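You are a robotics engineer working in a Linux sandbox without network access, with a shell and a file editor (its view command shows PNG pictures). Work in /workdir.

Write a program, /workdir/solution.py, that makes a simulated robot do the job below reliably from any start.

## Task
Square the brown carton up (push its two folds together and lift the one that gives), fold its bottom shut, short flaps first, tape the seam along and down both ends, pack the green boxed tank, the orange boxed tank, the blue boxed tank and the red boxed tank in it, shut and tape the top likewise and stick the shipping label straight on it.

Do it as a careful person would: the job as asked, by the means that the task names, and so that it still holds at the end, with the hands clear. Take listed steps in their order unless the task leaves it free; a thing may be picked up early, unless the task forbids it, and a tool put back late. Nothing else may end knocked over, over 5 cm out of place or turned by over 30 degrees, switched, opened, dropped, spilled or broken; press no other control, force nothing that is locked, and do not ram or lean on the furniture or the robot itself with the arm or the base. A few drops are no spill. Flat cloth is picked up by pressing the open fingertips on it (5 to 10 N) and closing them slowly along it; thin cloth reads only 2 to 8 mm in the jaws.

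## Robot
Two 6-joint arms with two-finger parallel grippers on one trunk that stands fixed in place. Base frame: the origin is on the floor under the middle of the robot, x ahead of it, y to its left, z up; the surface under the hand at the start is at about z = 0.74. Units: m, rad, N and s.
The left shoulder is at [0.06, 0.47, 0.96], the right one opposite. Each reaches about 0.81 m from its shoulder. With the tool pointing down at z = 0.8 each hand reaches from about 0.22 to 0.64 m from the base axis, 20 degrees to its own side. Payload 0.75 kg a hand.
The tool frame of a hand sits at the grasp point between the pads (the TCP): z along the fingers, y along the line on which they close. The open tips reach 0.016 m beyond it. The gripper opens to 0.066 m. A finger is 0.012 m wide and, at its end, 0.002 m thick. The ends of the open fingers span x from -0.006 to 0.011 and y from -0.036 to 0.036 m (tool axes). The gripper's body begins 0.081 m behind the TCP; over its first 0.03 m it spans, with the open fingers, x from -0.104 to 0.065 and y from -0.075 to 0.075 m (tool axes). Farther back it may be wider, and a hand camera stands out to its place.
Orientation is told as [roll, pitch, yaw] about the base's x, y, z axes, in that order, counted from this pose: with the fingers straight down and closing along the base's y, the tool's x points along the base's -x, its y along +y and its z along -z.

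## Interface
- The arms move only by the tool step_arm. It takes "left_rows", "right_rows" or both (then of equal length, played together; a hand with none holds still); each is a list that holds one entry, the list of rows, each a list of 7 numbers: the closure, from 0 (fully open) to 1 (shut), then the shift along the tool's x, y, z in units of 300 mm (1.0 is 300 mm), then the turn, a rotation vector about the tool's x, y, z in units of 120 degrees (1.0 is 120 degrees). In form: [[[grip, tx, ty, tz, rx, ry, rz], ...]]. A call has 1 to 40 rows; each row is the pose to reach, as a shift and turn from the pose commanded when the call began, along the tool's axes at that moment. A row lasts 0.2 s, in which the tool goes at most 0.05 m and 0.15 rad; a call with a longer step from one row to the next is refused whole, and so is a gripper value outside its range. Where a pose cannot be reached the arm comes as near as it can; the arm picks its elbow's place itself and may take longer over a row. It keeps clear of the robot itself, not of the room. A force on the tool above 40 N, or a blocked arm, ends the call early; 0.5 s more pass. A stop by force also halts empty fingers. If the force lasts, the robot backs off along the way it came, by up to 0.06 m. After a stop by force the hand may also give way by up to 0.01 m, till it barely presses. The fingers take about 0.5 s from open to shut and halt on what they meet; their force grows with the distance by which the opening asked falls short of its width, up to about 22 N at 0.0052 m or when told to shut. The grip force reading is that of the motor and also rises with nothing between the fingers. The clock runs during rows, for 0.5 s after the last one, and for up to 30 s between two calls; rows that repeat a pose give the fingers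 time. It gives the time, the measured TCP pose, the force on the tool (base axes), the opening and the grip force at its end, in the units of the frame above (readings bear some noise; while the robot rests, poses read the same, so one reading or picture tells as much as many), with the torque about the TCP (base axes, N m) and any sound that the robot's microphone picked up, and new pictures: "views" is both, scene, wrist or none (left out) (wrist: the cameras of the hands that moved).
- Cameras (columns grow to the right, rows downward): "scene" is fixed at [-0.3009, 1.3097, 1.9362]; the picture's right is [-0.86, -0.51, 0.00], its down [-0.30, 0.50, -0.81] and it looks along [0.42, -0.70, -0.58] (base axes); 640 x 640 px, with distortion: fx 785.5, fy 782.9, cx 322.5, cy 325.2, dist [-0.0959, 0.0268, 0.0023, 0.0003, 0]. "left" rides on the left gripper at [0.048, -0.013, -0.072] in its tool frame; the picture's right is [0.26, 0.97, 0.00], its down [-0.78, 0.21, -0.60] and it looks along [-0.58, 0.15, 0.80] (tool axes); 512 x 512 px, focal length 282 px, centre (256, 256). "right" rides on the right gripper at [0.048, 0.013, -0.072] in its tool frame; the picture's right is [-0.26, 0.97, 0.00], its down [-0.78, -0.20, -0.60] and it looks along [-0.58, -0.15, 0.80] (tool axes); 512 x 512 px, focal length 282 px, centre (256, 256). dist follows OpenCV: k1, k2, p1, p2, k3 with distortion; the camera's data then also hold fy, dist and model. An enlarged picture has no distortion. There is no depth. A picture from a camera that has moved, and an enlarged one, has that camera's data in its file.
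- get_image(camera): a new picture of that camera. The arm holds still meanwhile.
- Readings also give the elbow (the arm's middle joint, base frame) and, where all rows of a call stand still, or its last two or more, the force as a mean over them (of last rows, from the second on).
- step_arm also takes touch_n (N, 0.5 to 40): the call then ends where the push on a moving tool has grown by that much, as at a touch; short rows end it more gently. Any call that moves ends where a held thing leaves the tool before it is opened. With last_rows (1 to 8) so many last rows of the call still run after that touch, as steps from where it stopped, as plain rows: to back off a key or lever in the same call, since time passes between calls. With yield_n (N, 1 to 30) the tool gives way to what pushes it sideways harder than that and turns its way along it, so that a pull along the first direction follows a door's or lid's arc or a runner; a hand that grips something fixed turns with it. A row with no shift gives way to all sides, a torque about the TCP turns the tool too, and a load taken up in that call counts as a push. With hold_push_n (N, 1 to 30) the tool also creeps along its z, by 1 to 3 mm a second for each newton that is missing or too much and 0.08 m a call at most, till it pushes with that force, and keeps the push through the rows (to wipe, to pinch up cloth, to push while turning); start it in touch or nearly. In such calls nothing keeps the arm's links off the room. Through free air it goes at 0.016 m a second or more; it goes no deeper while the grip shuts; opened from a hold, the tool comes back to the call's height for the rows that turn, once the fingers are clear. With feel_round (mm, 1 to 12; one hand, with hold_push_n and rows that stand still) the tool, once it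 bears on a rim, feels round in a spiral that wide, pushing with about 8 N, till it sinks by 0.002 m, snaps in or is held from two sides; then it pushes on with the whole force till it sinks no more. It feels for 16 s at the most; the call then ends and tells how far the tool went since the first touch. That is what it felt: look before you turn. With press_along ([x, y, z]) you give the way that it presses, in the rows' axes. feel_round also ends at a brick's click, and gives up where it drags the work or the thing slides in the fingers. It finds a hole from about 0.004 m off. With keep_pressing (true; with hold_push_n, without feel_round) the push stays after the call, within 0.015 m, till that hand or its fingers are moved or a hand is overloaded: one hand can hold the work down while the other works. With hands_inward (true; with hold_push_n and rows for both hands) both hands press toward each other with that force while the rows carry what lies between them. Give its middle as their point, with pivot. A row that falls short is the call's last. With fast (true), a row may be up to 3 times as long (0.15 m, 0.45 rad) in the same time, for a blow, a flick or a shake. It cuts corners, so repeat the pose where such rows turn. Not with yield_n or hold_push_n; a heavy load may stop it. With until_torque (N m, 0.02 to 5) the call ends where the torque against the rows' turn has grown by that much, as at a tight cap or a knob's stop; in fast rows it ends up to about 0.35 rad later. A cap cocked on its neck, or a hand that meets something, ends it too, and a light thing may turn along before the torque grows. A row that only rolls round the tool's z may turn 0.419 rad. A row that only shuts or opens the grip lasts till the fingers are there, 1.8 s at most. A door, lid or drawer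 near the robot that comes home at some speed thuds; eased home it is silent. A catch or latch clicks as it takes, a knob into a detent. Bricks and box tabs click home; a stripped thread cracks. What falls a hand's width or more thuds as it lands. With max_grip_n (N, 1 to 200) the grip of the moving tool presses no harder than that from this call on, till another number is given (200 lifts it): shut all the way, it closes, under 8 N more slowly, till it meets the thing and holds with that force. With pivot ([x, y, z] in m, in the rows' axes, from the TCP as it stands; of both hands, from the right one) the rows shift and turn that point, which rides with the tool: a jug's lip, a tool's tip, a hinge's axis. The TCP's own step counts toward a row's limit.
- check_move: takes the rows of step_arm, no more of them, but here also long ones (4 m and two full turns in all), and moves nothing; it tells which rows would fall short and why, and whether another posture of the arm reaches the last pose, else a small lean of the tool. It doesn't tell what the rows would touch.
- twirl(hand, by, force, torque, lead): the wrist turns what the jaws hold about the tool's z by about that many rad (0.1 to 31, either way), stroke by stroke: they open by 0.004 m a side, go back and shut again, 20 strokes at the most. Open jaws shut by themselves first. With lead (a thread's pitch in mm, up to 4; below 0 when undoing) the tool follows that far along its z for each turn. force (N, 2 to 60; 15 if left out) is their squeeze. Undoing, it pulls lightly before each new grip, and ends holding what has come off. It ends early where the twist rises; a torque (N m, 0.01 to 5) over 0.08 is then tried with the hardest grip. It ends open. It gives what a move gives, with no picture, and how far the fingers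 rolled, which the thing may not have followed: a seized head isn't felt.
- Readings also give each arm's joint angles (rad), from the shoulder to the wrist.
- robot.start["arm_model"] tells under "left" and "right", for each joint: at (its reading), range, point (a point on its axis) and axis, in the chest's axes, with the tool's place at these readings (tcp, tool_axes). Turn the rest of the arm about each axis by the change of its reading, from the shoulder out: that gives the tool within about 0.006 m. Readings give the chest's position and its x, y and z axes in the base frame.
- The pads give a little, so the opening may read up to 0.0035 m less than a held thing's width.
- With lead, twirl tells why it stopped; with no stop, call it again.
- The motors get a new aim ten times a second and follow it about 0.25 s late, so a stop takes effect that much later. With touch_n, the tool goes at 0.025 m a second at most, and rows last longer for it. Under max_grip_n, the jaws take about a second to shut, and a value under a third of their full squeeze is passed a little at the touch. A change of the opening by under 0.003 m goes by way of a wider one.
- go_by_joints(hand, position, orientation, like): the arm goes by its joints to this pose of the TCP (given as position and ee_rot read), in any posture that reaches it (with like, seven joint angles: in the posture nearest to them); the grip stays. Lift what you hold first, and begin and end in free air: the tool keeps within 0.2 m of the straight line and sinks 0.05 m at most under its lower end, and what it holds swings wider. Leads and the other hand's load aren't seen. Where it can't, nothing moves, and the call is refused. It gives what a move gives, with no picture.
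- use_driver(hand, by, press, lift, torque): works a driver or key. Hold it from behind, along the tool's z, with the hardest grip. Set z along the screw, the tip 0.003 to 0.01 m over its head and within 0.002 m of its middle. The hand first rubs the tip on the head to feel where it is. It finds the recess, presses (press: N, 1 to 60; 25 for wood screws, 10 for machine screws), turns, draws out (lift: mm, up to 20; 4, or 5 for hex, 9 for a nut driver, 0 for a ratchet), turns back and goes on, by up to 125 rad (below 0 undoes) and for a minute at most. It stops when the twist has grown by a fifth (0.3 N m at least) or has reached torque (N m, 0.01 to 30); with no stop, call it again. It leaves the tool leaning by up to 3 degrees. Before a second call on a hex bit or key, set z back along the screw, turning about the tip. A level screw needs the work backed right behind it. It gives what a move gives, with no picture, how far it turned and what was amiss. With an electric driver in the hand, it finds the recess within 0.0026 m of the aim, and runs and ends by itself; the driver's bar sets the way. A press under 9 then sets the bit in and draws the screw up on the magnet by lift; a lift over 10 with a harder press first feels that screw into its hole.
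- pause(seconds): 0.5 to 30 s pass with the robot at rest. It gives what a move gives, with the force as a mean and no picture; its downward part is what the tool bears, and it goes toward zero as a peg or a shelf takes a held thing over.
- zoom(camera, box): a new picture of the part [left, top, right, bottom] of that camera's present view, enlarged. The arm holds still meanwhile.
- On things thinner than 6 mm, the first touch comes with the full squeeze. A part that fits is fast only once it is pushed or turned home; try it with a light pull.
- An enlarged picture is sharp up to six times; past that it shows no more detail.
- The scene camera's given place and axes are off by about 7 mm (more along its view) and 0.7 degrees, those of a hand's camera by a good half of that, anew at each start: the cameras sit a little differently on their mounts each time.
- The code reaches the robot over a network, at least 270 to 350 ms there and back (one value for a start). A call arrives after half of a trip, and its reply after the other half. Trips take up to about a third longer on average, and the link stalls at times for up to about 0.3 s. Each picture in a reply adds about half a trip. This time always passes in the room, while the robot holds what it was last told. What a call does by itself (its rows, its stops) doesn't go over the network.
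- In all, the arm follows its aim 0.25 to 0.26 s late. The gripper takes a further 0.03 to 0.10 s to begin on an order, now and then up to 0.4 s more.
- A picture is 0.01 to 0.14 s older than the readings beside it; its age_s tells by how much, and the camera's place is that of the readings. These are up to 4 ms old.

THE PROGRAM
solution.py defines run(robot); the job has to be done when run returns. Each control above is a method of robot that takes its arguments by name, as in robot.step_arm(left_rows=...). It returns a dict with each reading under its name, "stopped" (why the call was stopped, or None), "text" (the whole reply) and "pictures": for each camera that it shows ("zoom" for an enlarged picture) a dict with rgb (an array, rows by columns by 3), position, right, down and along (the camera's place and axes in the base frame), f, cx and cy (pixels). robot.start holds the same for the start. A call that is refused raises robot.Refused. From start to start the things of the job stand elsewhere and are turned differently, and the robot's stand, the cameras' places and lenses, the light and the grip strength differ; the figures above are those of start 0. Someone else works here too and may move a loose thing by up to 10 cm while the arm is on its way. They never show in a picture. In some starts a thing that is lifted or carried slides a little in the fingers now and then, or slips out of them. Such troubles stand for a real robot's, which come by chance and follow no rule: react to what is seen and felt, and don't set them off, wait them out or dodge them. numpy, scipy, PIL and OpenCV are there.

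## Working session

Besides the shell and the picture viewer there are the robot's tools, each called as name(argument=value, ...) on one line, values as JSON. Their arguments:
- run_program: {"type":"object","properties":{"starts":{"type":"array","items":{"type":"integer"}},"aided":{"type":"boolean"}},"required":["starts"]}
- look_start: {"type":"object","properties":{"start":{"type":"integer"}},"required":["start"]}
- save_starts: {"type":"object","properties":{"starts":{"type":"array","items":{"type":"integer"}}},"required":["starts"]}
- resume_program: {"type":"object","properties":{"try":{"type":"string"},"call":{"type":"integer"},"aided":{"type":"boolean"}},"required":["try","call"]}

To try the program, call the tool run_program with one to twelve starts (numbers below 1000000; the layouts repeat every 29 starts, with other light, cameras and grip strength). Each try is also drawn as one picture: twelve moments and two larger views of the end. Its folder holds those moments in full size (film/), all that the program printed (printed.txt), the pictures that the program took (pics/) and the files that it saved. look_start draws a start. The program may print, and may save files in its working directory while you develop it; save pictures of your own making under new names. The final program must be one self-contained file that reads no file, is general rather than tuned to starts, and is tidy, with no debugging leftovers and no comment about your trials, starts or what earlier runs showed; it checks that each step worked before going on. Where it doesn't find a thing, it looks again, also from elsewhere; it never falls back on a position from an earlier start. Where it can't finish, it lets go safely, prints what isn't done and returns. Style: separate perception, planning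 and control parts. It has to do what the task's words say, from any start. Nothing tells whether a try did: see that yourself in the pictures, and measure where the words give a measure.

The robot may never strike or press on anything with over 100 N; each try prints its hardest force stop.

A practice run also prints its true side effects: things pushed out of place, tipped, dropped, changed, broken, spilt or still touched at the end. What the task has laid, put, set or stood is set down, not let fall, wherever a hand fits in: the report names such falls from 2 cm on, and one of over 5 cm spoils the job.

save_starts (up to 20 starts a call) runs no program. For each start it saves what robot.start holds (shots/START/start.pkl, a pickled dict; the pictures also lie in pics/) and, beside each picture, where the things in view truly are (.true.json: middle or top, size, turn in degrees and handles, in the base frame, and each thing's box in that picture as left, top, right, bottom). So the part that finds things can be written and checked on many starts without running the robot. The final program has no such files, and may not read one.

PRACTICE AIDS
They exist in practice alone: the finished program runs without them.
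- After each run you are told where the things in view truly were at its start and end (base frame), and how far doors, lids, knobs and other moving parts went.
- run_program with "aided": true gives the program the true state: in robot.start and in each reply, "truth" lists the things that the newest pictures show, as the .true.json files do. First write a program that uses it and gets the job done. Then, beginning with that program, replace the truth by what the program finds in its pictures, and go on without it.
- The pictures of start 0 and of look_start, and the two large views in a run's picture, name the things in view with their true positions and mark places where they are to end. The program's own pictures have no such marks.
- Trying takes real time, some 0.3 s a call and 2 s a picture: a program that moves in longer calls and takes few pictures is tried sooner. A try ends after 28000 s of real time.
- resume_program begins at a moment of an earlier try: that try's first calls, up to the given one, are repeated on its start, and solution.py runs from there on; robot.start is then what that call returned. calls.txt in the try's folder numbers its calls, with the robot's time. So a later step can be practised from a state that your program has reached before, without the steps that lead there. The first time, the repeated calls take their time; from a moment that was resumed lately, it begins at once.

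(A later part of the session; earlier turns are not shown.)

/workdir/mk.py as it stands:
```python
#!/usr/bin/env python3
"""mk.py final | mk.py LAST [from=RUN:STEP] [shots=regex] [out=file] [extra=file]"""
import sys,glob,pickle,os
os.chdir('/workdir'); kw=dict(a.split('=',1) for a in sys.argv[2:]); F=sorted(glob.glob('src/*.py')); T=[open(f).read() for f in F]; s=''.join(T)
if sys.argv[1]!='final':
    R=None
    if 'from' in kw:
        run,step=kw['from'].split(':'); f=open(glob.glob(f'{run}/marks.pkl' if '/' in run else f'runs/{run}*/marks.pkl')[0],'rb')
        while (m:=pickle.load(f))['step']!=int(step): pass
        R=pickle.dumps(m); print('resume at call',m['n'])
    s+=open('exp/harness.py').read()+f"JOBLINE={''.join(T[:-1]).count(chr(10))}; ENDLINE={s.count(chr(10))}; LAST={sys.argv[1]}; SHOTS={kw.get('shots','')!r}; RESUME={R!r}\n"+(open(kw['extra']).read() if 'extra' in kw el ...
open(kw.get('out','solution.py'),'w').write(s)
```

```bash
cd /workdir && ls && wc -l src/*.py exp/harness.py mk.py loc.py sim/*.py && cat src/1_geometry.py src/2_things.py
```

```text
camview.py
dry.py
exp
last.sh
loc.py
mk.py
mk.sh
mont.py
old
pics
runs
shots
show_truth.py
sim
solution.py
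src
start0
viz.py
   202 src/1_geometry.py
    92 src/2_things.py
   295 src/3_perception.py
   124 src/4_travel.py
   230 src/5_plans.py
   288 src/6_control.py
   481 src/7_job.py
    45 exp/harness.py
    12 mk.py
    18 loc.py
    18 sim/mklayouts.py
   199 sim/replica.py
  2004 total
import re

import cv2
import numpy as np
from scipy.optimize import least_squares
from scipy.spatial.distance import cdist
from scipy.spatial.transform import Rotation

# ======================================================================
# Geometry
# ======================================================================

EX, EY, EZ = np.eye(3)
DEG = np.pi / 180


def unit(v):
    v = np.asarray(v, float)
    return v / np.linalg.norm(v)


def turn(vector):
    """Rotation matrix of a rotation vector."""
    return cv2.Rodrigues(np.asarray(vector, float))[0]


def turn_vector(matrix):
    return Rotation.from_matrix(matrix).as_rotvec()


def pose(position=(0, 0, 0), rotation=None):
    out = np.eye(4)
    out[:3, 3] = position
    if rotation is not None:
        out[:3, :3] = rotation
    return out


def inverse(frame):
    return pose(-frame[:3, :3].T @ frame[:3, 3], frame[:3, :3].T)


def apply(frame, points):
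    return np.asarray(points, float) @ frame[:3, :3].T + frame[:3, 3]


def shifted(frame, offset):
    return pose(frame[:3, 3] + offset, frame[:3, :3])


def about(point, vector):
    """The motion that turns by a rotation vector about a point."""
    point, rotation = np.asarray(point, float), turn(vector)
    return pose(point - rotation @ point, rotation)


def axes(z, x=None, y=None):
    """Rotation with the given z axis, and its x or y axis as near as may be to the given one."""
    z = unit(z)
    if x is None:
        x = np.cross(y, z)
    x = unit(np.asarray(x, float) - z * (z @ x))
    return np.c_[x, np.cross(z, x), z]


def blend(a, b, share):
    step = turn_vector(a[:3, :3].T @ b[:3, :3])
    return pose(a[:3, 3] + share * (b[:3, 3] - a[:3, 3]), a[:3, :3] @ turn(share * step))


def apart(a, b):
    """Distance and angle between two poses."""
    return (np.linalg.norm(a[:3, 3] - b[:3, 3]),
            np.linalg.norm(turn_vector(a[:3, :3].T @ b[:3, :3])))


def wrap(angle, period=2 * np.pi):
    return (angle + period / 2) % period - period / 2


def heading(azimuth, dip=0.0):
    """Unit vector with this azimuth that points `dip` below the horizon."""
    return np.array([np.cos(azimuth) * np.cos(dip), np.sin(azimuth) * np.cos(dip), -np.sin(dip)])


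def pointing(azimuth, dip, roll=0):
    """Rotation whose z axis has this azimuth and dip; at roll 0 its x axis is the lower side. In degrees."""
    return axes(heading(azimuth * DEG, dip * DEG), x=heading(azimuth * DEG, (dip + 90) * DEG)) @ turn(EZ * roll * DEG)


def sin(degrees):
    return np.sin(degrees * DEG)


def cos(degrees):
    return np.cos(degrees * DEG)


def yaw_of(frame):
    return np.arctan2(frame[1, 0], frame[0, 0])


def offset_of(frame):
    return np.r_[frame[:3, 3], turn_vector(frame[:3, :3])]


# ======================================================================
# Arm kinematics
# ======================================================================

HANDS = ("left", "right")
OTHER = {"left": "right", "right": "left"}
SIDE = {"left": 1, "right": -1}
SHOULDER = {"left": np.array([0.06, 0.47, 0.96]), "right": np.array([0.06, -0.47, 0.96])}
UPPER_ARM, ELBOW_BEND, FOREARM, HAND_LENGTH = 0.30585, 0.19596, 0.3, 0.1997
JOINT_LOW = np.array([-3.054, -1.815, 0.2, -3.054, -1.832, -3.054])
JOINT_HIGH = np.array([3.054, 1.221, 3.106, 3.054, 2.199, 3.054])
JOINT_SIGN = {"left": np.array([-1, 1, 1, -1, 1, -1]), "right": np.ones(6)}
JOINT_AXIS = (EZ, EY, EY, EZ, EY, EZ)
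LINK = (np.zeros(3), UPPER_ARM * np.array([np.sin(ELBOW_BEND), 0, np.cos(ELBOW_BEND)]),
        FOREARM * EZ, np.zeros(3), np.zeros(3), HAND_LENGTH * EZ)
CAMERA_MOUNT = {"left": pose([0.0485, -0.013, -0.0725], turn([-0.5437, -0.418, 1.265])),
                "right": pose([0.0482, 0.013, -0.072], turn([-0.4476, -0.5825, 1.76]))}
FULL_OPENING = 0.066
TIP = np.array([0.003, 0, 0.016])          # between the fingertips, in the tool frame
TIP_EDGE = np.array([0.005, 0, 0])         # from there to their edge on the camera's side


def tip_at(place, rotation, edge=0):
    """The tool pose that has the fingertips, or their edge on one side, at a place."""
    return pose(np.asarray(place) - rotation @ (TIP + edge * TIP_EDGE), rotation)


def joints_from_reading(hand, angles):
    return np.delete(np.asarray(angles, float), 2) * JOINT_SIGN[hand]


def joints_to_reading(hand, q):
    return np.insert(q * JOINT_SIGN[hand], 2, 0.0).tolist()


def link_frames(hand, q):
    """Frames of the six links, each at its joint, and that of the tool."""
    position, rotation, frames = SHOULDER[hand], np.eye(3), []
    for angle, axis, link in zip(q, JOINT_AXIS, LINK):
        rotation = rotation @ turn(axis * angle)
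        frames.append(pose(position, rotation))
        position = position + rotation @ link
    return frames + [pose(position, rotation)]


def forward(hand, q):
    return link_frames(hand, q)[-1]


def postures(hand, tool):
    """Both wrist postures for a tool pose, and the reach that is left over (below 0: too far)."""
    wrist = tool[:3, 3] - HAND_LENGTH * tool[:3, 2] - SHOULDER[hand]
    distance = np.linalg.norm(wrist)
    bend = np.arccos(np.clip((distance ** 2 - UPPER_ARM ** 2 - FOREARM ** 2) / (2 * UPPER_ARM * FOREARM), -1, 1))
    lean = np.arctan2(np.hypot(wrist[0], wrist[1]), wrist[2])
    lean -= np.arctan2(FOREARM * np.sin(bend), UPPER_ARM + FOREARM * np.cos(bend))
    arm = [np.arctan2(wrist[1], wrist[0]), lean - ELBOW_BEND, bend + ELBOW_BEND]
    r = (turn(EZ * arm[0]) @ turn(EY * (arm[1] + arm[2]))).T @ tool[:3, :3]
    roll, pitch, spin = np.arctan2(r[1, 2], r[0, 2]), np.arccos(np.clip(r[2, 2], -1, 1)), np.arctan2(r[2, 1], -r[2, 0])
    both = [np.array(arm + [roll, pitch, spin]), np.array(arm + [wrap(roll + np.pi), -pitch, wrap(spin + np.pi)])]
    return both, UPPER_ARM + FOREARM - distance


def nearest_posture(hand, tool, near):
    """Joint angles for a tool pose that continue from `near`; they may lie out of range."""
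    both, spare = postures(hand, tool)
    both = [near + wrap(q - near) for q in both]
    return min(both, key=lambda q: np.abs(q - near).sum()), spare


def joint_room(q):
    return min((q - JOINT_LOW).min(), (JOINT_HIGH - q).min())


def follow(hand, q, tools):
    """Joint angles along a path of tool poses from q on, and the least room (rad) that they leave."""
    trail, room = [], np.inf
    for a, b in zip(tools[:1] + tools, tools):
        count = int(max(np.divide(apart(a, b), (0.04, 0.2)))) + 1
        for k in range(count):
            after, spare = nearest_posture(hand, blend(a, b, (k + 1) / count), q)
            room = min(room, joint_room(after), 10 * spare, 0.9 - np.abs(after - q).max())
            q = after
            trail.append(q)
    return trail, room


TOOL_DOWN = np.diag([-1.0, 1.0, -1.0])


def rotation_from_reading(rpy):
    return Rotation.from_euler("xyz", rpy).as_matrix() @ TOOL_DOWN


def rotation_to_reading(rotation):
    return Rotation.from_matrix(rotation @ TOOL_DOWN).as_euler("xyz").tolist()


# ======================================================================
# The things of the job, as lists of (paint, corners of a convex part)
# ======================================================================

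TABLE = 0.74
LONG, SHORT, FLAP, BOARD = 0.25, 0.16, 0.08, 0.003    # the carton's inner sides, its flaps, its thickness
LONG_HINGE, SHORT_HINGE = 0.0505, 0.047               # from the middle of the walls
OUTSIDE = np.array([SHORT / 2, LONG / 2, LONG_HINGE]) + BOARD    # half the size of the shut carton
TANK = np.array([0.115, 0.052, 0.042])
TANK_PAINTS = ("green", "orange", "blue", "red")
LABEL = np.array([0.114, 0.076])
LABEL_HEIGHT = 0.075                                  # on its feeder
GUN_HEIGHT = 0.029                                    # of its middle, as it lies
ROLL, ROLL_RADIUS = np.array([0.031, 0.009, 0]), 0.0535
ROLLER, ROLLER_RADIUS = np.array([0.141, -0.05, 0]), 0.012
GUN_MASS, GUN_CENTRE = 0.33, np.array([0.02, -0.01, 0])
EXTENTS = {"gun": ((-0.155, -0.065, -0.03), (0.155, 0.063, 0.028)), "label": ((-0.057, -0.06, -0.075), (0.086, 0.06, 0.002)),
           **{paint: (-TANK / 2, TANK / 2) for paint in TANK_PAINTS}}
GUN_SPHERES = np.array([[0.031, 0.009, 0, 0.06], [0.137, -0.043, 0, 0.032], [0.095, -0.025, 0, 0.035],
                        [-0.09, -0.018, 0, 0.02], [-0.135, -0.018, 0, 0.02]])
TANK_SPHERES = np.array([[x, 0, 0, 0.037] for x in (-0.038, 0, 0.038)])
LABEL_SPHERES = np.array([[-0.025, 0, 0, 0.045], [0.025, 0, -0.015, 0.05]])


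def box(low, high):
    return np.array([[x, y, z] for x in (low[0], high[0]) for y in (low[1], high[1]) for z in (low[2], high[2])], float)


def drum(centre, radius, heights):
    return np.array([centre + radius * heading(angle) + z * EZ for angle in np.arange(32) * np.pi / 16 for z in heights])


def carton_parts(form):
    """The carton about its middle: y along the seam, z up its tube.

    form: the skew of the short walls, then the angles of the upper and of the lower flaps, each in the
    order +x, +y, -x, -y; a flap is open at 0 and shut at a right angle.
    """
    across, parts = heading(form[0]), []
    sides = [(across * SHORT / 2, EY, LONG, LONG_HINGE), (EY * LONG / 2, -across, SHORT, SHORT_HINGE)]
    sides += [(-middle, -along, length, hinge) for middle, along, length, hinge in sides]
    for k, (middle, along, length, hinge) in enumerate(sides):
        wall = pose(middle, axes(EZ, y=along))
        parts.append(apply(wall, box((0, -length / 2, -hinge), (BOARD, length / 2, hinge))))
        for end, angle in ((1, form[1 + k]), (-1, form[5 + k])):
            flap = box((0, BOARD - length / 2, 0), (BOARD, length / 2 - BOARD, end * FLAP))
            parts.append(apply(wall @ pose(end * hinge * EZ, turn(-end * angle * EY)), flap))
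    return [("card", corners) for corners in parts]


def lying_parts(form):
    """The carton on a long wall, opened by the angle form[0]: x along its tube, y to the lower fold, z up."""
    middle = SHORT / 2 * np.array([0, -np.cos(form[0]), np.sin(form[0])]) + BOARD * EZ
    frame = pose(middle, axes(EX, x=EZ))
    return [(paint, apply(frame, corners)) for paint, corners in carton_parts(np.r_[90 * DEG - form[0], np.zeros(8)])]


def tank_parts(paint):
    """The model of a boxed tank's upper face, about the middle of the box."""
    return lambda form: [(paint, box(TANK * (-0.5, -0.5, 0.5), TANK / 2))]


def gun_parts(form):
    """The tape gun: x from the handle to the roller, z along the roller."""
    handle = np.vstack([box((-0.1535, -0.0295 + cut, -0.011 - cut), (-0.031, -0.0075 - cut, 0.011 + cut)) for cut in (0, 0.004)])
    return [("plastic", handle), ("tape", drum(ROLL, ROLL_RADIUS, (-0.024, 0.024))), ("plastic", drum(ROLL, 0.0365, (0.025,)))]


def label_parts(form):
    """The label about its middle: x away from its free end, z out of its face."""
    return [("white", box((*-LABEL / 2, 0), (*LABEL / 2, 0)))]


def feeder_parts(form):
    """The label with the rim of its feeder."""
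    rims = [((-0.025, side * 0.042, 0), (0.08, side * 0.055, 0)) for side in (-1, 1)] + [((0.062, -0.05, 0), (0.08, 0.05, 0))]
    return label_parts(form) + [("feeder", box(*rim)) for rim in rims]


def finger_parts(opening, length):
    """So much of both fingers' ends, in the tool frame."""
    tip = box((-0.0016, -0.0006, 0.0169), (0.0083, 0.0004, 0.0169))
    root = tip + length * box((-0.338, 0.088, -1), (0.208, 0.413, -1))
    return [("dark", (np.vstack([tip, root]) + EY * opening / 2) * (1, side, 1)) for side in (-1, 1)]


def flat_parts(form):
    """The upper face of the flat carton."""
    parts = [corners for _, corners in lying_parts([2 * DEG])]
    return [("lit card", corners[4:]) for corners in parts[:3] + parts[9:]]
```

```bash
cd /workdir && cat src/3_perception.py src/4_travel.py
```

```text
# ======================================================================
# Perception: pictures and the fitting of shapes
# ======================================================================

CARD_COLOUR = np.array([160, 132, 95])
PAINTS = {  # hue and its spread (degrees), range of saturation, range of brightness
    "card": (34, 13, (0.29, 2), (30, 999)),
    "lit card": (34, 13, (0.29, 2), (112, 999)),
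    "tape": (32, 11, (0.58, 2), (30, 999)),
    "plastic": (2, 13, (0.4, 2), (45, 999)),
    "white": (0, 999, (-1, 0.17), (140, 999)),
    "feeder": (0, 999, (-1, 0.3), (20, 125)),
    "dark": (0, 999, (-1, 2), (-99, 88)),
}
TANK_TOPS = {  # hue, its spread and the least chroma of each tank's lit face
    "green": (102, 30, 17), "orange": (29, 10, 84), "blue": (218, 14, 35), "red": (5, 13, 55)}


def within(value, low, high, softness):
    return np.clip(np.minimum(value - low, high - value) / softness + 0.5, 0, 1)


def sample(image, pixels):
    """Values of an image at an array of pixels; 0 outside it."""
    grid = np.asarray(pixels, np.float32).reshape(len(pixels), -1, 2)
    return cv2.remap(image, grid, None, cv2.INTER_LINEAR).reshape(pixels.shape[:-1] + image.shape[2:])


def colour_gain(images):
    """Factors for red, green and blue that undo a camera's cast, from pictures that show much card."""
    pixels = np.vstack([cv2.resize(image, (128, 128), interpolation=cv2.INTER_AREA) for image in images]).astype(np.float32)
    hue, saturation, value = cv2.split(cv2.cvtColor(pixels, cv2.COLOR_RGB2HSV))
    card = (np.abs(hue - 34) < 16) & (saturation > 0.22) & (value > 60)
    card = cv2.erode(card.astype(np.uint8), np.ones((7, 7))) > 0
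    return CARD_COLOUR / np.median(pixels[card], axis=0) if card.sum() > 300 else np.ones(3)


class Picture:
    """A hand camera's picture; `beside` are the spheres of the other arm, which may be in the way."""

    def __init__(self, data, arm, beside):
        self.arm, self.reading, self.width, self.beside = arm, arm.reading, arm.width, beside
        self.raw, self.focal, self.centre = data["rgb"], data["f"], np.array([data["cx"], data["cy"]]) - 0.5
        self.develop()

    def develop(self):
        """Work the picture up with the arm's present calibration."""
        tool = forward(self.arm.hand, self.reading + self.arm.zero)
        self.camera = tool @ self.arm.mount
        self.rgb = cv2.GaussianBlur((self.raw * self.arm.gain).astype(np.float32), (0, 0), 0.7)
        self.hsv, self.masks = cv2.split(cv2.cvtColor(self.rgb, cv2.COLOR_RGB2HSV)), {}
        robot = np.zeros(self.raw.shape[:2], np.uint8)
        for _, corners in finger_parts(self.width, 0.075):
            cv2.fillConvexPoly(robot, cv2.convexHull(self.project(apply(tool, corners)).astype(np.int32)), 1)
        centres, radii = self.beside
        for pixel, depth, radius in zip(self.project(centres), self.depth(centres), radii):
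            if depth > radius:
                cv2.circle(robot, pixel.astype(int).tolist(), int(1.3 * self.focal * radius / depth), 1, -1)
        grey = (self.hsv[2] < 115) & (self.hsv[1] * self.hsv[2] < 14)
        hidden = cv2.dilate(robot, np.ones((17, 17))) & grey
        self.clear = 1 - cv2.dilate(hidden, np.ones((5, 5))).astype(np.float32)

    def depth(self, points):
        return (points - self.camera[:3, 3]) @ self.camera[:3, 2]

    def project(self, points):
        local = (points - self.camera[:3, 3]) @ self.camera[:3, :3]
        return self.centre + self.focal * local[..., :2] / np.maximum(local[..., 2:], 0.005)

    def paint(self, name):
        """For each pixel, how surely it has this paint."""
        if name in TANK_TOPS and name not in self.masks:
            self.masks[name] = self.lit_faces(*TANK_TOPS[name])
        if name not in self.masks:
            hue, spread, saturation, value = PAINTS[name]
            self.masks[name] = (within(wrap(self.hsv[0] - hue, 360), -spread, spread, 5)
                                * within(self.hsv[1], *saturation, 0.08) * within(self.hsv[2], *value, 20))
        return self.masks[name]

    def lit_faces(self, hue, spread, least):
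        """The most colourful faces of a hue, with their print filled in."""
        chroma = self.hsv[1] * self.hsv[2] * (np.abs(wrap(self.hsv[0] - hue, 360)) < spread)
        lit = chroma > np.maximum(least, 0.68 * cv2.dilate(cv2.blur(chroma, (3, 3)), np.ones((91, 91))))
        lit = cv2.morphologyEx(cv2.medianBlur(lit.astype(np.uint8), 3), cv2.MORPH_CLOSE, np.ones((7, 7)))
        for contour in cv2.findContours(lit, cv2.RETR_EXTERNAL, cv2.CHAIN_APPROX_SIMPLE)[0]:
            cv2.fillConvexPoly(lit, cv2.convexHull(contour), 1)
        return lit.astype(np.float32)

    def edges(self, paint, pixels, normals, reach):
        """Along each outward normal: how far off the paint ends, whether it does, and whether the view is clear."""
        steps = np.arange(-reach - 3, reach + 3.1, 0.5)
        grid = pixels[:, None] + steps[:, None] * normals[:, None]
        colour, inside, clear = (sample(image, grid) for image in (self.rgb, self.paint(paint), self.clear))
        if paint == "dark":
            clear[:] = 1
        ends = np.clip(inside[:, :-12] - inside[:, 12:], 0, 1) * clear[:, :-12] * clear[:, 12:]
        slope = np.linalg.norm(colour[:, 7:-5] - colour[:, 5:-7], axis=2)
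        peak = np.zeros(slope.shape, bool)
        peak[:, 1:-1] = (slope[:, 1:-1] > slope[:, :-2]) & (slope[:, 1:-1] >= slope[:, 2:])
        merit = (peak & (ends > 0.5) & (slope > 3)) * slope ** 0.3 * (1 - 0.4 * np.abs(steps[6:-6]) / reach)
        best, rows = np.clip(merit.argmax(axis=1), 1, None), np.arange(len(pixels))
        before, top, after = (slope[rows, best + k] for k in (-1, 0, 1))
        offsets = steps[6 + best] + 0.25 * (after - before) / np.maximum(2 * top - before - after, 1e-3)
        return offsets, merit.max(axis=1) > 0, clear[:, len(steps) // 2 - 6:len(steps) // 2 + 7].min(axis=1) > 0.9


def outline(parts, picture):
    """Spots on the outline of placed parts: their paints, their shares of all corners, their outward normals."""
    corners = np.vstack([part for _, part in parts])
    pixels, depths = picture.project(corners), picture.depth(corners)
    spots, hulls, first = [], [], 0
    for paint, part in parts:
        ring = first + cv2.convexHull(pixels[first:first + len(part)].astype(np.float32), returnPoints=False)[:, 0]
        first += len(part)
        sides = pixels[np.roll(ring, -1)] - pixels[ring]
        lengths = np.linalg.norm(sides, axis=1) + 1e-9
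        normals = sides[:, ::-1] * (1, -1) / lengths[:, None]
        hulls.append((paint, normals, (normals * pixels[ring]).sum(axis=1)))
        for a, b, length, normal in zip(ring, np.roll(ring, -1), lengths, normals):
            count = min(int(length / 5 + 0.3), 80) * (min(depths[a], depths[b]) > 0.01)
            for share in (np.arange(count) + 0.5) / max(count, 1):
                spots.append((paint, a, b, share * depths[a] / (share * depths[a] + (1 - share) * depths[b]), normal))
    if not spots:
        return np.zeros(0, str), np.zeros((0, len(corners))), np.zeros((0, 2))
    paints, a, b, share, normals = map(np.array, zip(*spots))
    shares = np.eye(len(corners))[a] * (1 - share[:, None]) + np.eye(len(corners))[b] * share[:, None]
    places, keep = picture.project(shares @ corners), np.ones(len(spots), bool)
    for paint, outward, limits in hulls:
        for step in (0.3, 2, 5):
            keep &= (paints != paint) | (((places + step * normals) @ outward.T - limits).max(axis=1) > 0)
    return paints[keep], shares[keep], normals[keep]


class Sighting:
    """Where a thing was seen and in what form; `support` is the share of its visible outline that was found."""

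    def __init__(self, frame, form, support, count, information):
        self.frame, self.form, self.support, self.count, self.information = frame, form, support, count, information
        self.good = support > 0.55 and count > 30


def fit(model, frame, form, spread, pictures, reaches=(14, 9, 5, 3, 2)):
    """Move and form a model till its outline lies on the edges of its paints.

    spread: how unsure the guess is, for shifts and turns in its own frame and then for its form.
    """
    free = np.flatnonzero(spread)
    scale = np.diag(np.asarray(spread, float))[free]

    def state(x):
        change = x @ scale
        return frame @ pose(change[:3], turn(change[3:6])), form + change[6:]

    def placed(x):
        where, shape = state(x)
        return [(paint, apply(where, corners)) for paint, corners in model(shape)]

    x, prior = np.zeros(len(free)), np.eye(len(free))
    for reach in reaches:
        parts = placed(x)
        corners = np.array([np.vstack([part for _, part in placed(x + 1e-3 * nudge)]) for nudge in np.vstack([0 * x, prior])])
        slopes, offsets, visible = np.zeros((0, len(x))), np.zeros(0), 0
        for picture in pictures:
            paints, shares, normals = outline(parts, picture)
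            pixels = picture.project(shares @ corners)
            moves = 1e3 * ((pixels[1:] - pixels[0]) * normals).sum(axis=2).T
            for paint in np.unique(paints):
                own = paints == paint
                offset, found, clear = picture.edges(paint, pixels[0, own], normals[own], reach)
                slopes, offsets = np.vstack([slopes, moves[own][found]]), np.r_[offsets, offset[found]]
                visible += (found | clear).sum()
        step = 0 * x
        for width in reach * np.array([2, 1, 0.5, 0.3, 0.3]):
            weights = 1 / (1 + ((offsets - slopes @ step) / width) ** 2) / (0.5 + reach / 4) ** 2
            information = slopes.T * weights @ slopes
            step = np.linalg.solve(information + prior, slopes.T @ (weights * offsets) - x)
        x = x + step
    count = int((np.abs(offsets - slopes @ step) < 1.8).sum())
    back = np.linalg.pinv(scale)
    return Sighting(*state(x), count / max(visible, 1), count, back @ information @ back.T)


def probes(parts, paint):
    """Points on the parts of a paint, and a ring of points round their top."""
    own = [corners[::1 + 2 * (len(corners) // 24)] for name, corners in parts if name == paint]
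    inside = [part.mean(axis=0) + share * (part - part.mean(axis=0)) for part in own for share in (0.45, 0.85)]
    low, high = np.vstack(own).min(axis=0), np.vstack(own).max(axis=0)
    ring = [(low + share * (high - low)) * along + beyond * (1 - along - EZ) + high * EZ
            for share in (0.1, 0.5, 0.9) for along in (EX, EY) for beyond in (low - 0.01, high + 0.01)]
    return np.unique(np.vstack(inside).round(3), axis=0)[::1 + len(own) // 4], np.array(ring)


def search(parts, near, radius, swing, pictures):
    """Level frames, shifted and turned from `near` by so much at most, in which the parts best cover their paints."""
    steps, yaws = np.arange(-radius, radius + 1e-6, 0.01), yaw_of(near) + np.linspace(-swing, swing, 15)
    places = near[:3, 3] + np.array(np.meshgrid(steps, steps, [0])).reshape(3, -1).T
    merits = np.zeros((len(yaws), len(places)))
    for paint in {name for name, _ in parts}:
        for picture in pictures:
            mask = cv2.blur(cv2.morphologyEx(picture.paint(paint), cv2.MORPH_CLOSE, np.ones((7, 7))), (7, 7))
            evidence = (mask - 0.4) * picture.clear
            for points, weight in zip(probes(parts, paint), (1, -0.6)):
                for merit, yaw in zip(merits, yaws):
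                    merit += weight * sample(evidence, picture.project(places[:, None] + points @ turn(yaw * EZ).T)).mean(axis=1)
    while merits.max() > -np.inf:
        turned, placed = np.unravel_index(merits.argmax(), merits.shape)
        yield pose(places[placed], turn(yaws[turned] * EZ))
        merits[max(turned - 1, 0):turned + 2, np.linalg.norm(places - places[placed], axis=1) < 0.025] = -np.inf


def locate(model, near, pictures, form=(), unsure=(), radius=0.13, swing=0.6, context=None):
    """The best sighting of a level thing round where it is expected; `context` is a fuller model to search with."""
    form, spread = np.array(form, float), np.r_[0.01, 0.01, 0, 0, 0, 0.1, unsure]
    best = fit(model, near, form, spread, pictures)
    starts = search((context or model)(form), near, radius, swing, pictures)
    for _ in range(8):
        if best.support > 0.75 and best.good:
            break
        best = max(best, fit(model, next(starts), form, spread, pictures), key=lambda seen: seen.count * seen.support)
    return best


def table_edge(pictures):
    """How far ahead of the robot the table begins."""
    xs = np.arange(0.2, 0.45, 0.005)
    points = np.stack(np.meshgrid(xs, np.linspace(-0.4, 0.3, 30), [TABLE], indexing="ij"), axis=-1)[:, :, 0]
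    balance = sum(sample(np.where(picture.hsv[2] > 110, picture.clear, -picture.clear), picture.project(points)).sum(axis=1)
                  for picture in pictures)
    return xs[np.cumsum(balance).argmin()]


# ======================================================================
# Perception: calibration of the arms and their cameras
# ======================================================================

def whitener(information, noise):
    """The matrix that scales the error of a sighting, to which so much noise is added, to unit size."""
    covariance = np.linalg.inv(information + 1e-2 * np.eye(6)) + np.diag(np.repeat(noise, 3) ** 2)
    return np.linalg.inv(np.linalg.cholesky(covariance))


def seen_from_camera(parts, pictures, spread, reaches):
    """Fit placed parts as a rigid whole; the sighting's frame is their motion in the camera's axes."""
    camera = pictures[0].camera
    local = [(paint, apply(inverse(camera), corners)) for paint, corners in parts]
    seen = fit(lambda form: local, camera, np.zeros(0), np.repeat(spread, 3), pictures, reaches)
    seen.frame = inverse(camera) @ seen.frame
    return seen


def calibrate(arms, pictures, things, rounds):
    """Find the joints' zeros and the cameras' mounts from pictures of the fingers and of things on the table.

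    things: (parts, guessed frame) by name. Returns the things' frames, and how many sightings agree for each arm.
    """
    spread = np.r_[np.tile(np.repeat([0.015, 0.035, 0.004, 0.005], 3), 2), np.tile([0.05, 0.05, 0.001, 0.2], len(things))]
    x = np.r_[np.ravel([[arms[hand].zero, offset_of(inverse(CAMERA_MOUNT[hand]) @ arms[hand].mount)] for hand in HANDS]),
              np.zeros(4 * len(things))] / spread

    def unpack(x):
        x = x * spread
        own = {hand: (part[:6], CAMERA_MOUNT[hand] @ pose(part[6:9], turn(part[9:])))
               for hand, part in zip(HANDS, x[:24].reshape(2, 12))}
        return own, {name: frame @ pose(part[:3], turn(part[3] * EZ))
                     for (name, (_, frame)), part in zip(things.items(), x[24:].reshape(-1, 4))}

    def errors(x, notes):
        own, frames = unpack(x)
        tools = {picture: forward(picture.arm.hand, picture.reading + own[picture.arm.hand][0]) for picture in pictures}
        out = []
        for picture, name, guess, seen, scale in notes:
            camera = tools[picture] @ own[picture.arm.hand][1]
            out.append(scale @ (offset_of(inverse(camera) @ frames.get(name, tools[picture]) @ guess) - seen))
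        return np.reshape(out, (-1, 6))

    for widest in rounds:
        notes, frames, reaches = [], unpack(x)[1], [reach for reach in (40, 28, 18, 10, 6, 3, 2) if reach <= widest]
        for picture in pictures:
            targets = [(name, parts, frames[name], (widest * 4e-4, widest * 1e-3), 10) for name, (parts, _) in things.items()]
            targets.append((None, finger_parts(picture.width, 0.04), picture.camera @ inverse(picture.arm.mount), (0.005, 0.006), 100))
            for name, parts, frame, unsure, overlap in targets:
                seen = seen_from_camera([(paint, apply(frame, corners)) for paint, corners in parts], [picture], unsure, reaches)
                if seen.support > 0.7 and seen.count > 25:
                    notes.append((picture, name, inverse(frame) @ picture.camera, offset_of(seen.frame),
                                  whitener(seen.information / overlap, (0.0007, 0.002))))
        x = least_squares(lambda x: np.r_[errors(x, notes).ravel(), x], x, loss="soft_l1", f_scale=2, max_nfev=10).x
        own, frames = unpack(x)
        for hand, arm in arms.items():
            arm.recalibrate(*own[hand])
        for picture in pictures:
            picture.develop()
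    agreeing = [note[0].arm.hand for note, error in zip(notes, errors(x, notes)) if note[1] and np.linalg.norm(error) < 4]
    return frames, {hand: agreeing.count(hand) for hand in HANDS}


# ======================================================================
# Planning: free travel
# ======================================================================

TRAVEL_MARGIN = 0.025
TRAVEL_WEIGHT = np.array([0.5, 0.5, 0.4, 0.15, 0.2, 0.1])   # m that the hand's parts go for each rad


def block(low, high, frame=np.eye(4)):
    """An obstacle: the box between two corners given in a frame."""
    return inverse(frame @ pose(np.add(low, high) / 2)), np.abs(np.subtract(high, low)) / 2


def hand_spheres(hand, opening):
    """Spheres (x, y, z, radius in the tool frame) that cover a hand."""
    fingers = [(0.002, side * (opening / 2 + out), z, radius) for side in (-1, 1)
               for out, z, radius in ((0.002, 0.008, 0.01), (0.007, -0.015, 0.016), (0.012, -0.048, 0.028))]
    rail = [(0, y, -0.084, 0.026) for y in (-0.055, -0.02, 0.02, 0.055)]
    camera = (0.053, 0.015 if hand == "right" else -0.015, -0.08, 0.02)
    return np.array(fingers + rail + [camera, (0, 0, -0.135, 0.044), (-0.08, 0, -0.115, 0.038), (0, 0, -0.195, 0.046)])


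def arm_spheres(hand, qs, on_tool):
    """Centres of the spheres that cover an arm, for each row of joint angles, and their radii."""
    position, rotation, joints = np.tile(SHOULDER[hand], (len(qs), 1)), np.eye(3), []
    for angles, axis, link in zip(np.transpose(qs), JOINT_AXIS, LINK):
        rotation = rotation @ Rotation.from_rotvec(np.outer(angles, axis)).as_matrix()
        position = position + rotation @ link
        joints.append(position)
    forearm = np.linspace(joints[1], joints[2], 6, endpoint=False, axis=1)
    tool = position[:, None] + on_tool[:, :3] @ rotation.transpose(0, 2, 1)
    return np.concatenate([forearm, tool], axis=1), np.r_[np.full(6, 0.04), on_tool[:, 3]]


def gaps_to(centres, radii, blocks, spheres):
    """For each placing of an arm, its distance from each block and from a cluster of spheres."""
    gaps = [np.linalg.norm(np.maximum(np.abs(apply(back, centres)) - half, 0), axis=2) for back, half in blocks]
    gaps.append((cdist(centres.reshape(-1, 3), spheres[0]) - spheres[1]).min(axis=1).reshape(centres.shape[:2]))
    return (np.array(gaps) - radii).min(axis=2).T


def joint_line(a, b, step):
    return np.linspace(a, b, int(np.linalg.norm((b - a) * TRAVEL_WEIGHT) / step) + 2)


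def joint_path(hand, corners):
    return [forward(hand, q) for a, b in zip(corners, corners[1:]) for q in joint_line(a, b, 0.015)[1:]]


def plan_travel(start, end, gaps):
    """Corners of a short path in joint space along which `gaps` stay wide, or None."""
    ends = np.array([start, end])
    at_ends = gaps(ends)

    def free(qs):
        away = cdist(qs * TRAVEL_WEIGHT, ends * TRAVEL_WEIGHT)
        needed = np.minimum((at_ends - 0.004 + 0.15 * away[:, :, None]).min(axis=1), TRAVEL_MARGIN)
        return (gaps(qs) >= needed).all(axis=1)

    def joined(a, b):
        return free(joint_line(a, b, 0.015)).all()

    if joined(start, end):
        return ends
    random = np.random.default_rng(0)
    for spread in (0.1, 0.15, 0.25):
        nodes = start + random.choice([0, 0.25, 0.5, 0.75, 1], (250, 1)) * (end - start)
        nodes += random.normal(size=nodes.shape) * random.uniform(0, spread, (250, 1)) / np.maximum(TRAVEL_WEIGHT, 0.25)
        nodes = np.clip(nodes, JOINT_LOW + 0.1, JOINT_HIGH - 0.1)
        nodes = nodes[free(nodes) & (nodes[:, 4] * np.sign(end[4]) >= min(0.3, *np.abs(ends[:, 4])))]
        firsts = np.array([start] + [node for node in nodes if joined(start, node)])
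        seconds = np.array([end] + [node for node in nodes if joined(node, end)])
        a, b = firsts * TRAVEL_WEIGHT, seconds * TRAVEL_WEIGHT
        lengths = cdist(a, a[:1]) + cdist(a, b) + cdist(b[:1], b)
        order = np.argsort(lengths, axis=None)
        for pair in order[np.unique(np.geomspace(1, len(order), 600).astype(int)) - 1]:
            first, second = firsts[pair // len(b)], seconds[pair % len(b)]
            if joined(first, second):
                return tighten([start, first, second, end], joined)
    return None


def tighten(corners, joined):
    """Pull a path taut, as far as its corners stay joined."""
    for _ in range(2):
        corners = corners[:1] + [q for a, b in zip(corners, corners[1:]) for q in ((a + b) / 2, b)]
        for share in (1, 0.5, 1, 0.5, 0.25, 0.5):
            for k in range(1, len(corners) - 1):
                moved = corners[k] + share * ((corners[k - 1] + corners[k + 1]) / 2 - corners[k])
                if joined(corners[k - 1], moved) and joined(moved, corners[k + 1]):
                    corners[k] = moved
    return corners


def furniture(edge):
    """What the arms keep out of: the table that begins at `edge`, the robot's stand, the wall and the leaning leaflet."""
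    return [block((0.1, -1, 0.6), (1, 1, TABLE)), block((-0.2, -0.38, 0.6), (0.19, 0.38, 0.83)),
            block((edge + 0.555, -1, 0.6), (1, 1, 1.6)), block((edge + 0.345, -0.05, TABLE), (1, 0.6, 0.8)),
            block((edge + 0.38, -0.05, TABLE), (1, 0.6, 0.9)), block((edge + 0.43, -0.05, TABLE), (1, 0.6, 1.005))]


def comfort(hand, tools, branch=0):
    """How far (rad) a path stays from the joints' ends, from full stretch and from a straight wrist."""
    trail, room = follow(hand, postures(hand, tools[0])[0][branch], list(tools))
    return min(room, min(abs(q[4]) for q in trail) - 0.15)


def clearance(hand, tools, opening, blocks, beside=(np.full((1, 3), 9.0), 0)):
    qs = [postures(hand, tool)[0][0] for tool in tools]
    return gaps_to(*arm_spheres(hand, qs, hand_spheres(hand, opening)), blocks, beside).min()


def vantage(hand, target, view, blocks, beside):
    """A tool pose from which the hand's camera sees a target, about as wished: azimuth, dip, distance and spin."""
    mount, random = CAMERA_MOUNT[hand], np.random.default_rng(0)
    for k in range(400):
        azimuth, dip, distance, spin = view + random.normal(size=4) * (20, 8, 0.04, 25) * k / 100
        rotation = pointing(azimuth, dip, spin) @ axes(mount[:3, :3] @ (0, -0.35, 1), x=EX).T
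        tool = pose(target - distance * heading(azimuth * DEG, dip * DEG) - rotation @ mount[:3, 3], rotation)
        if comfort(hand, [tool]) > 0.1 and clearance(hand, [tool], FULL_OPENING, blocks, beside) > 0.025:
            return tool
    return None
```

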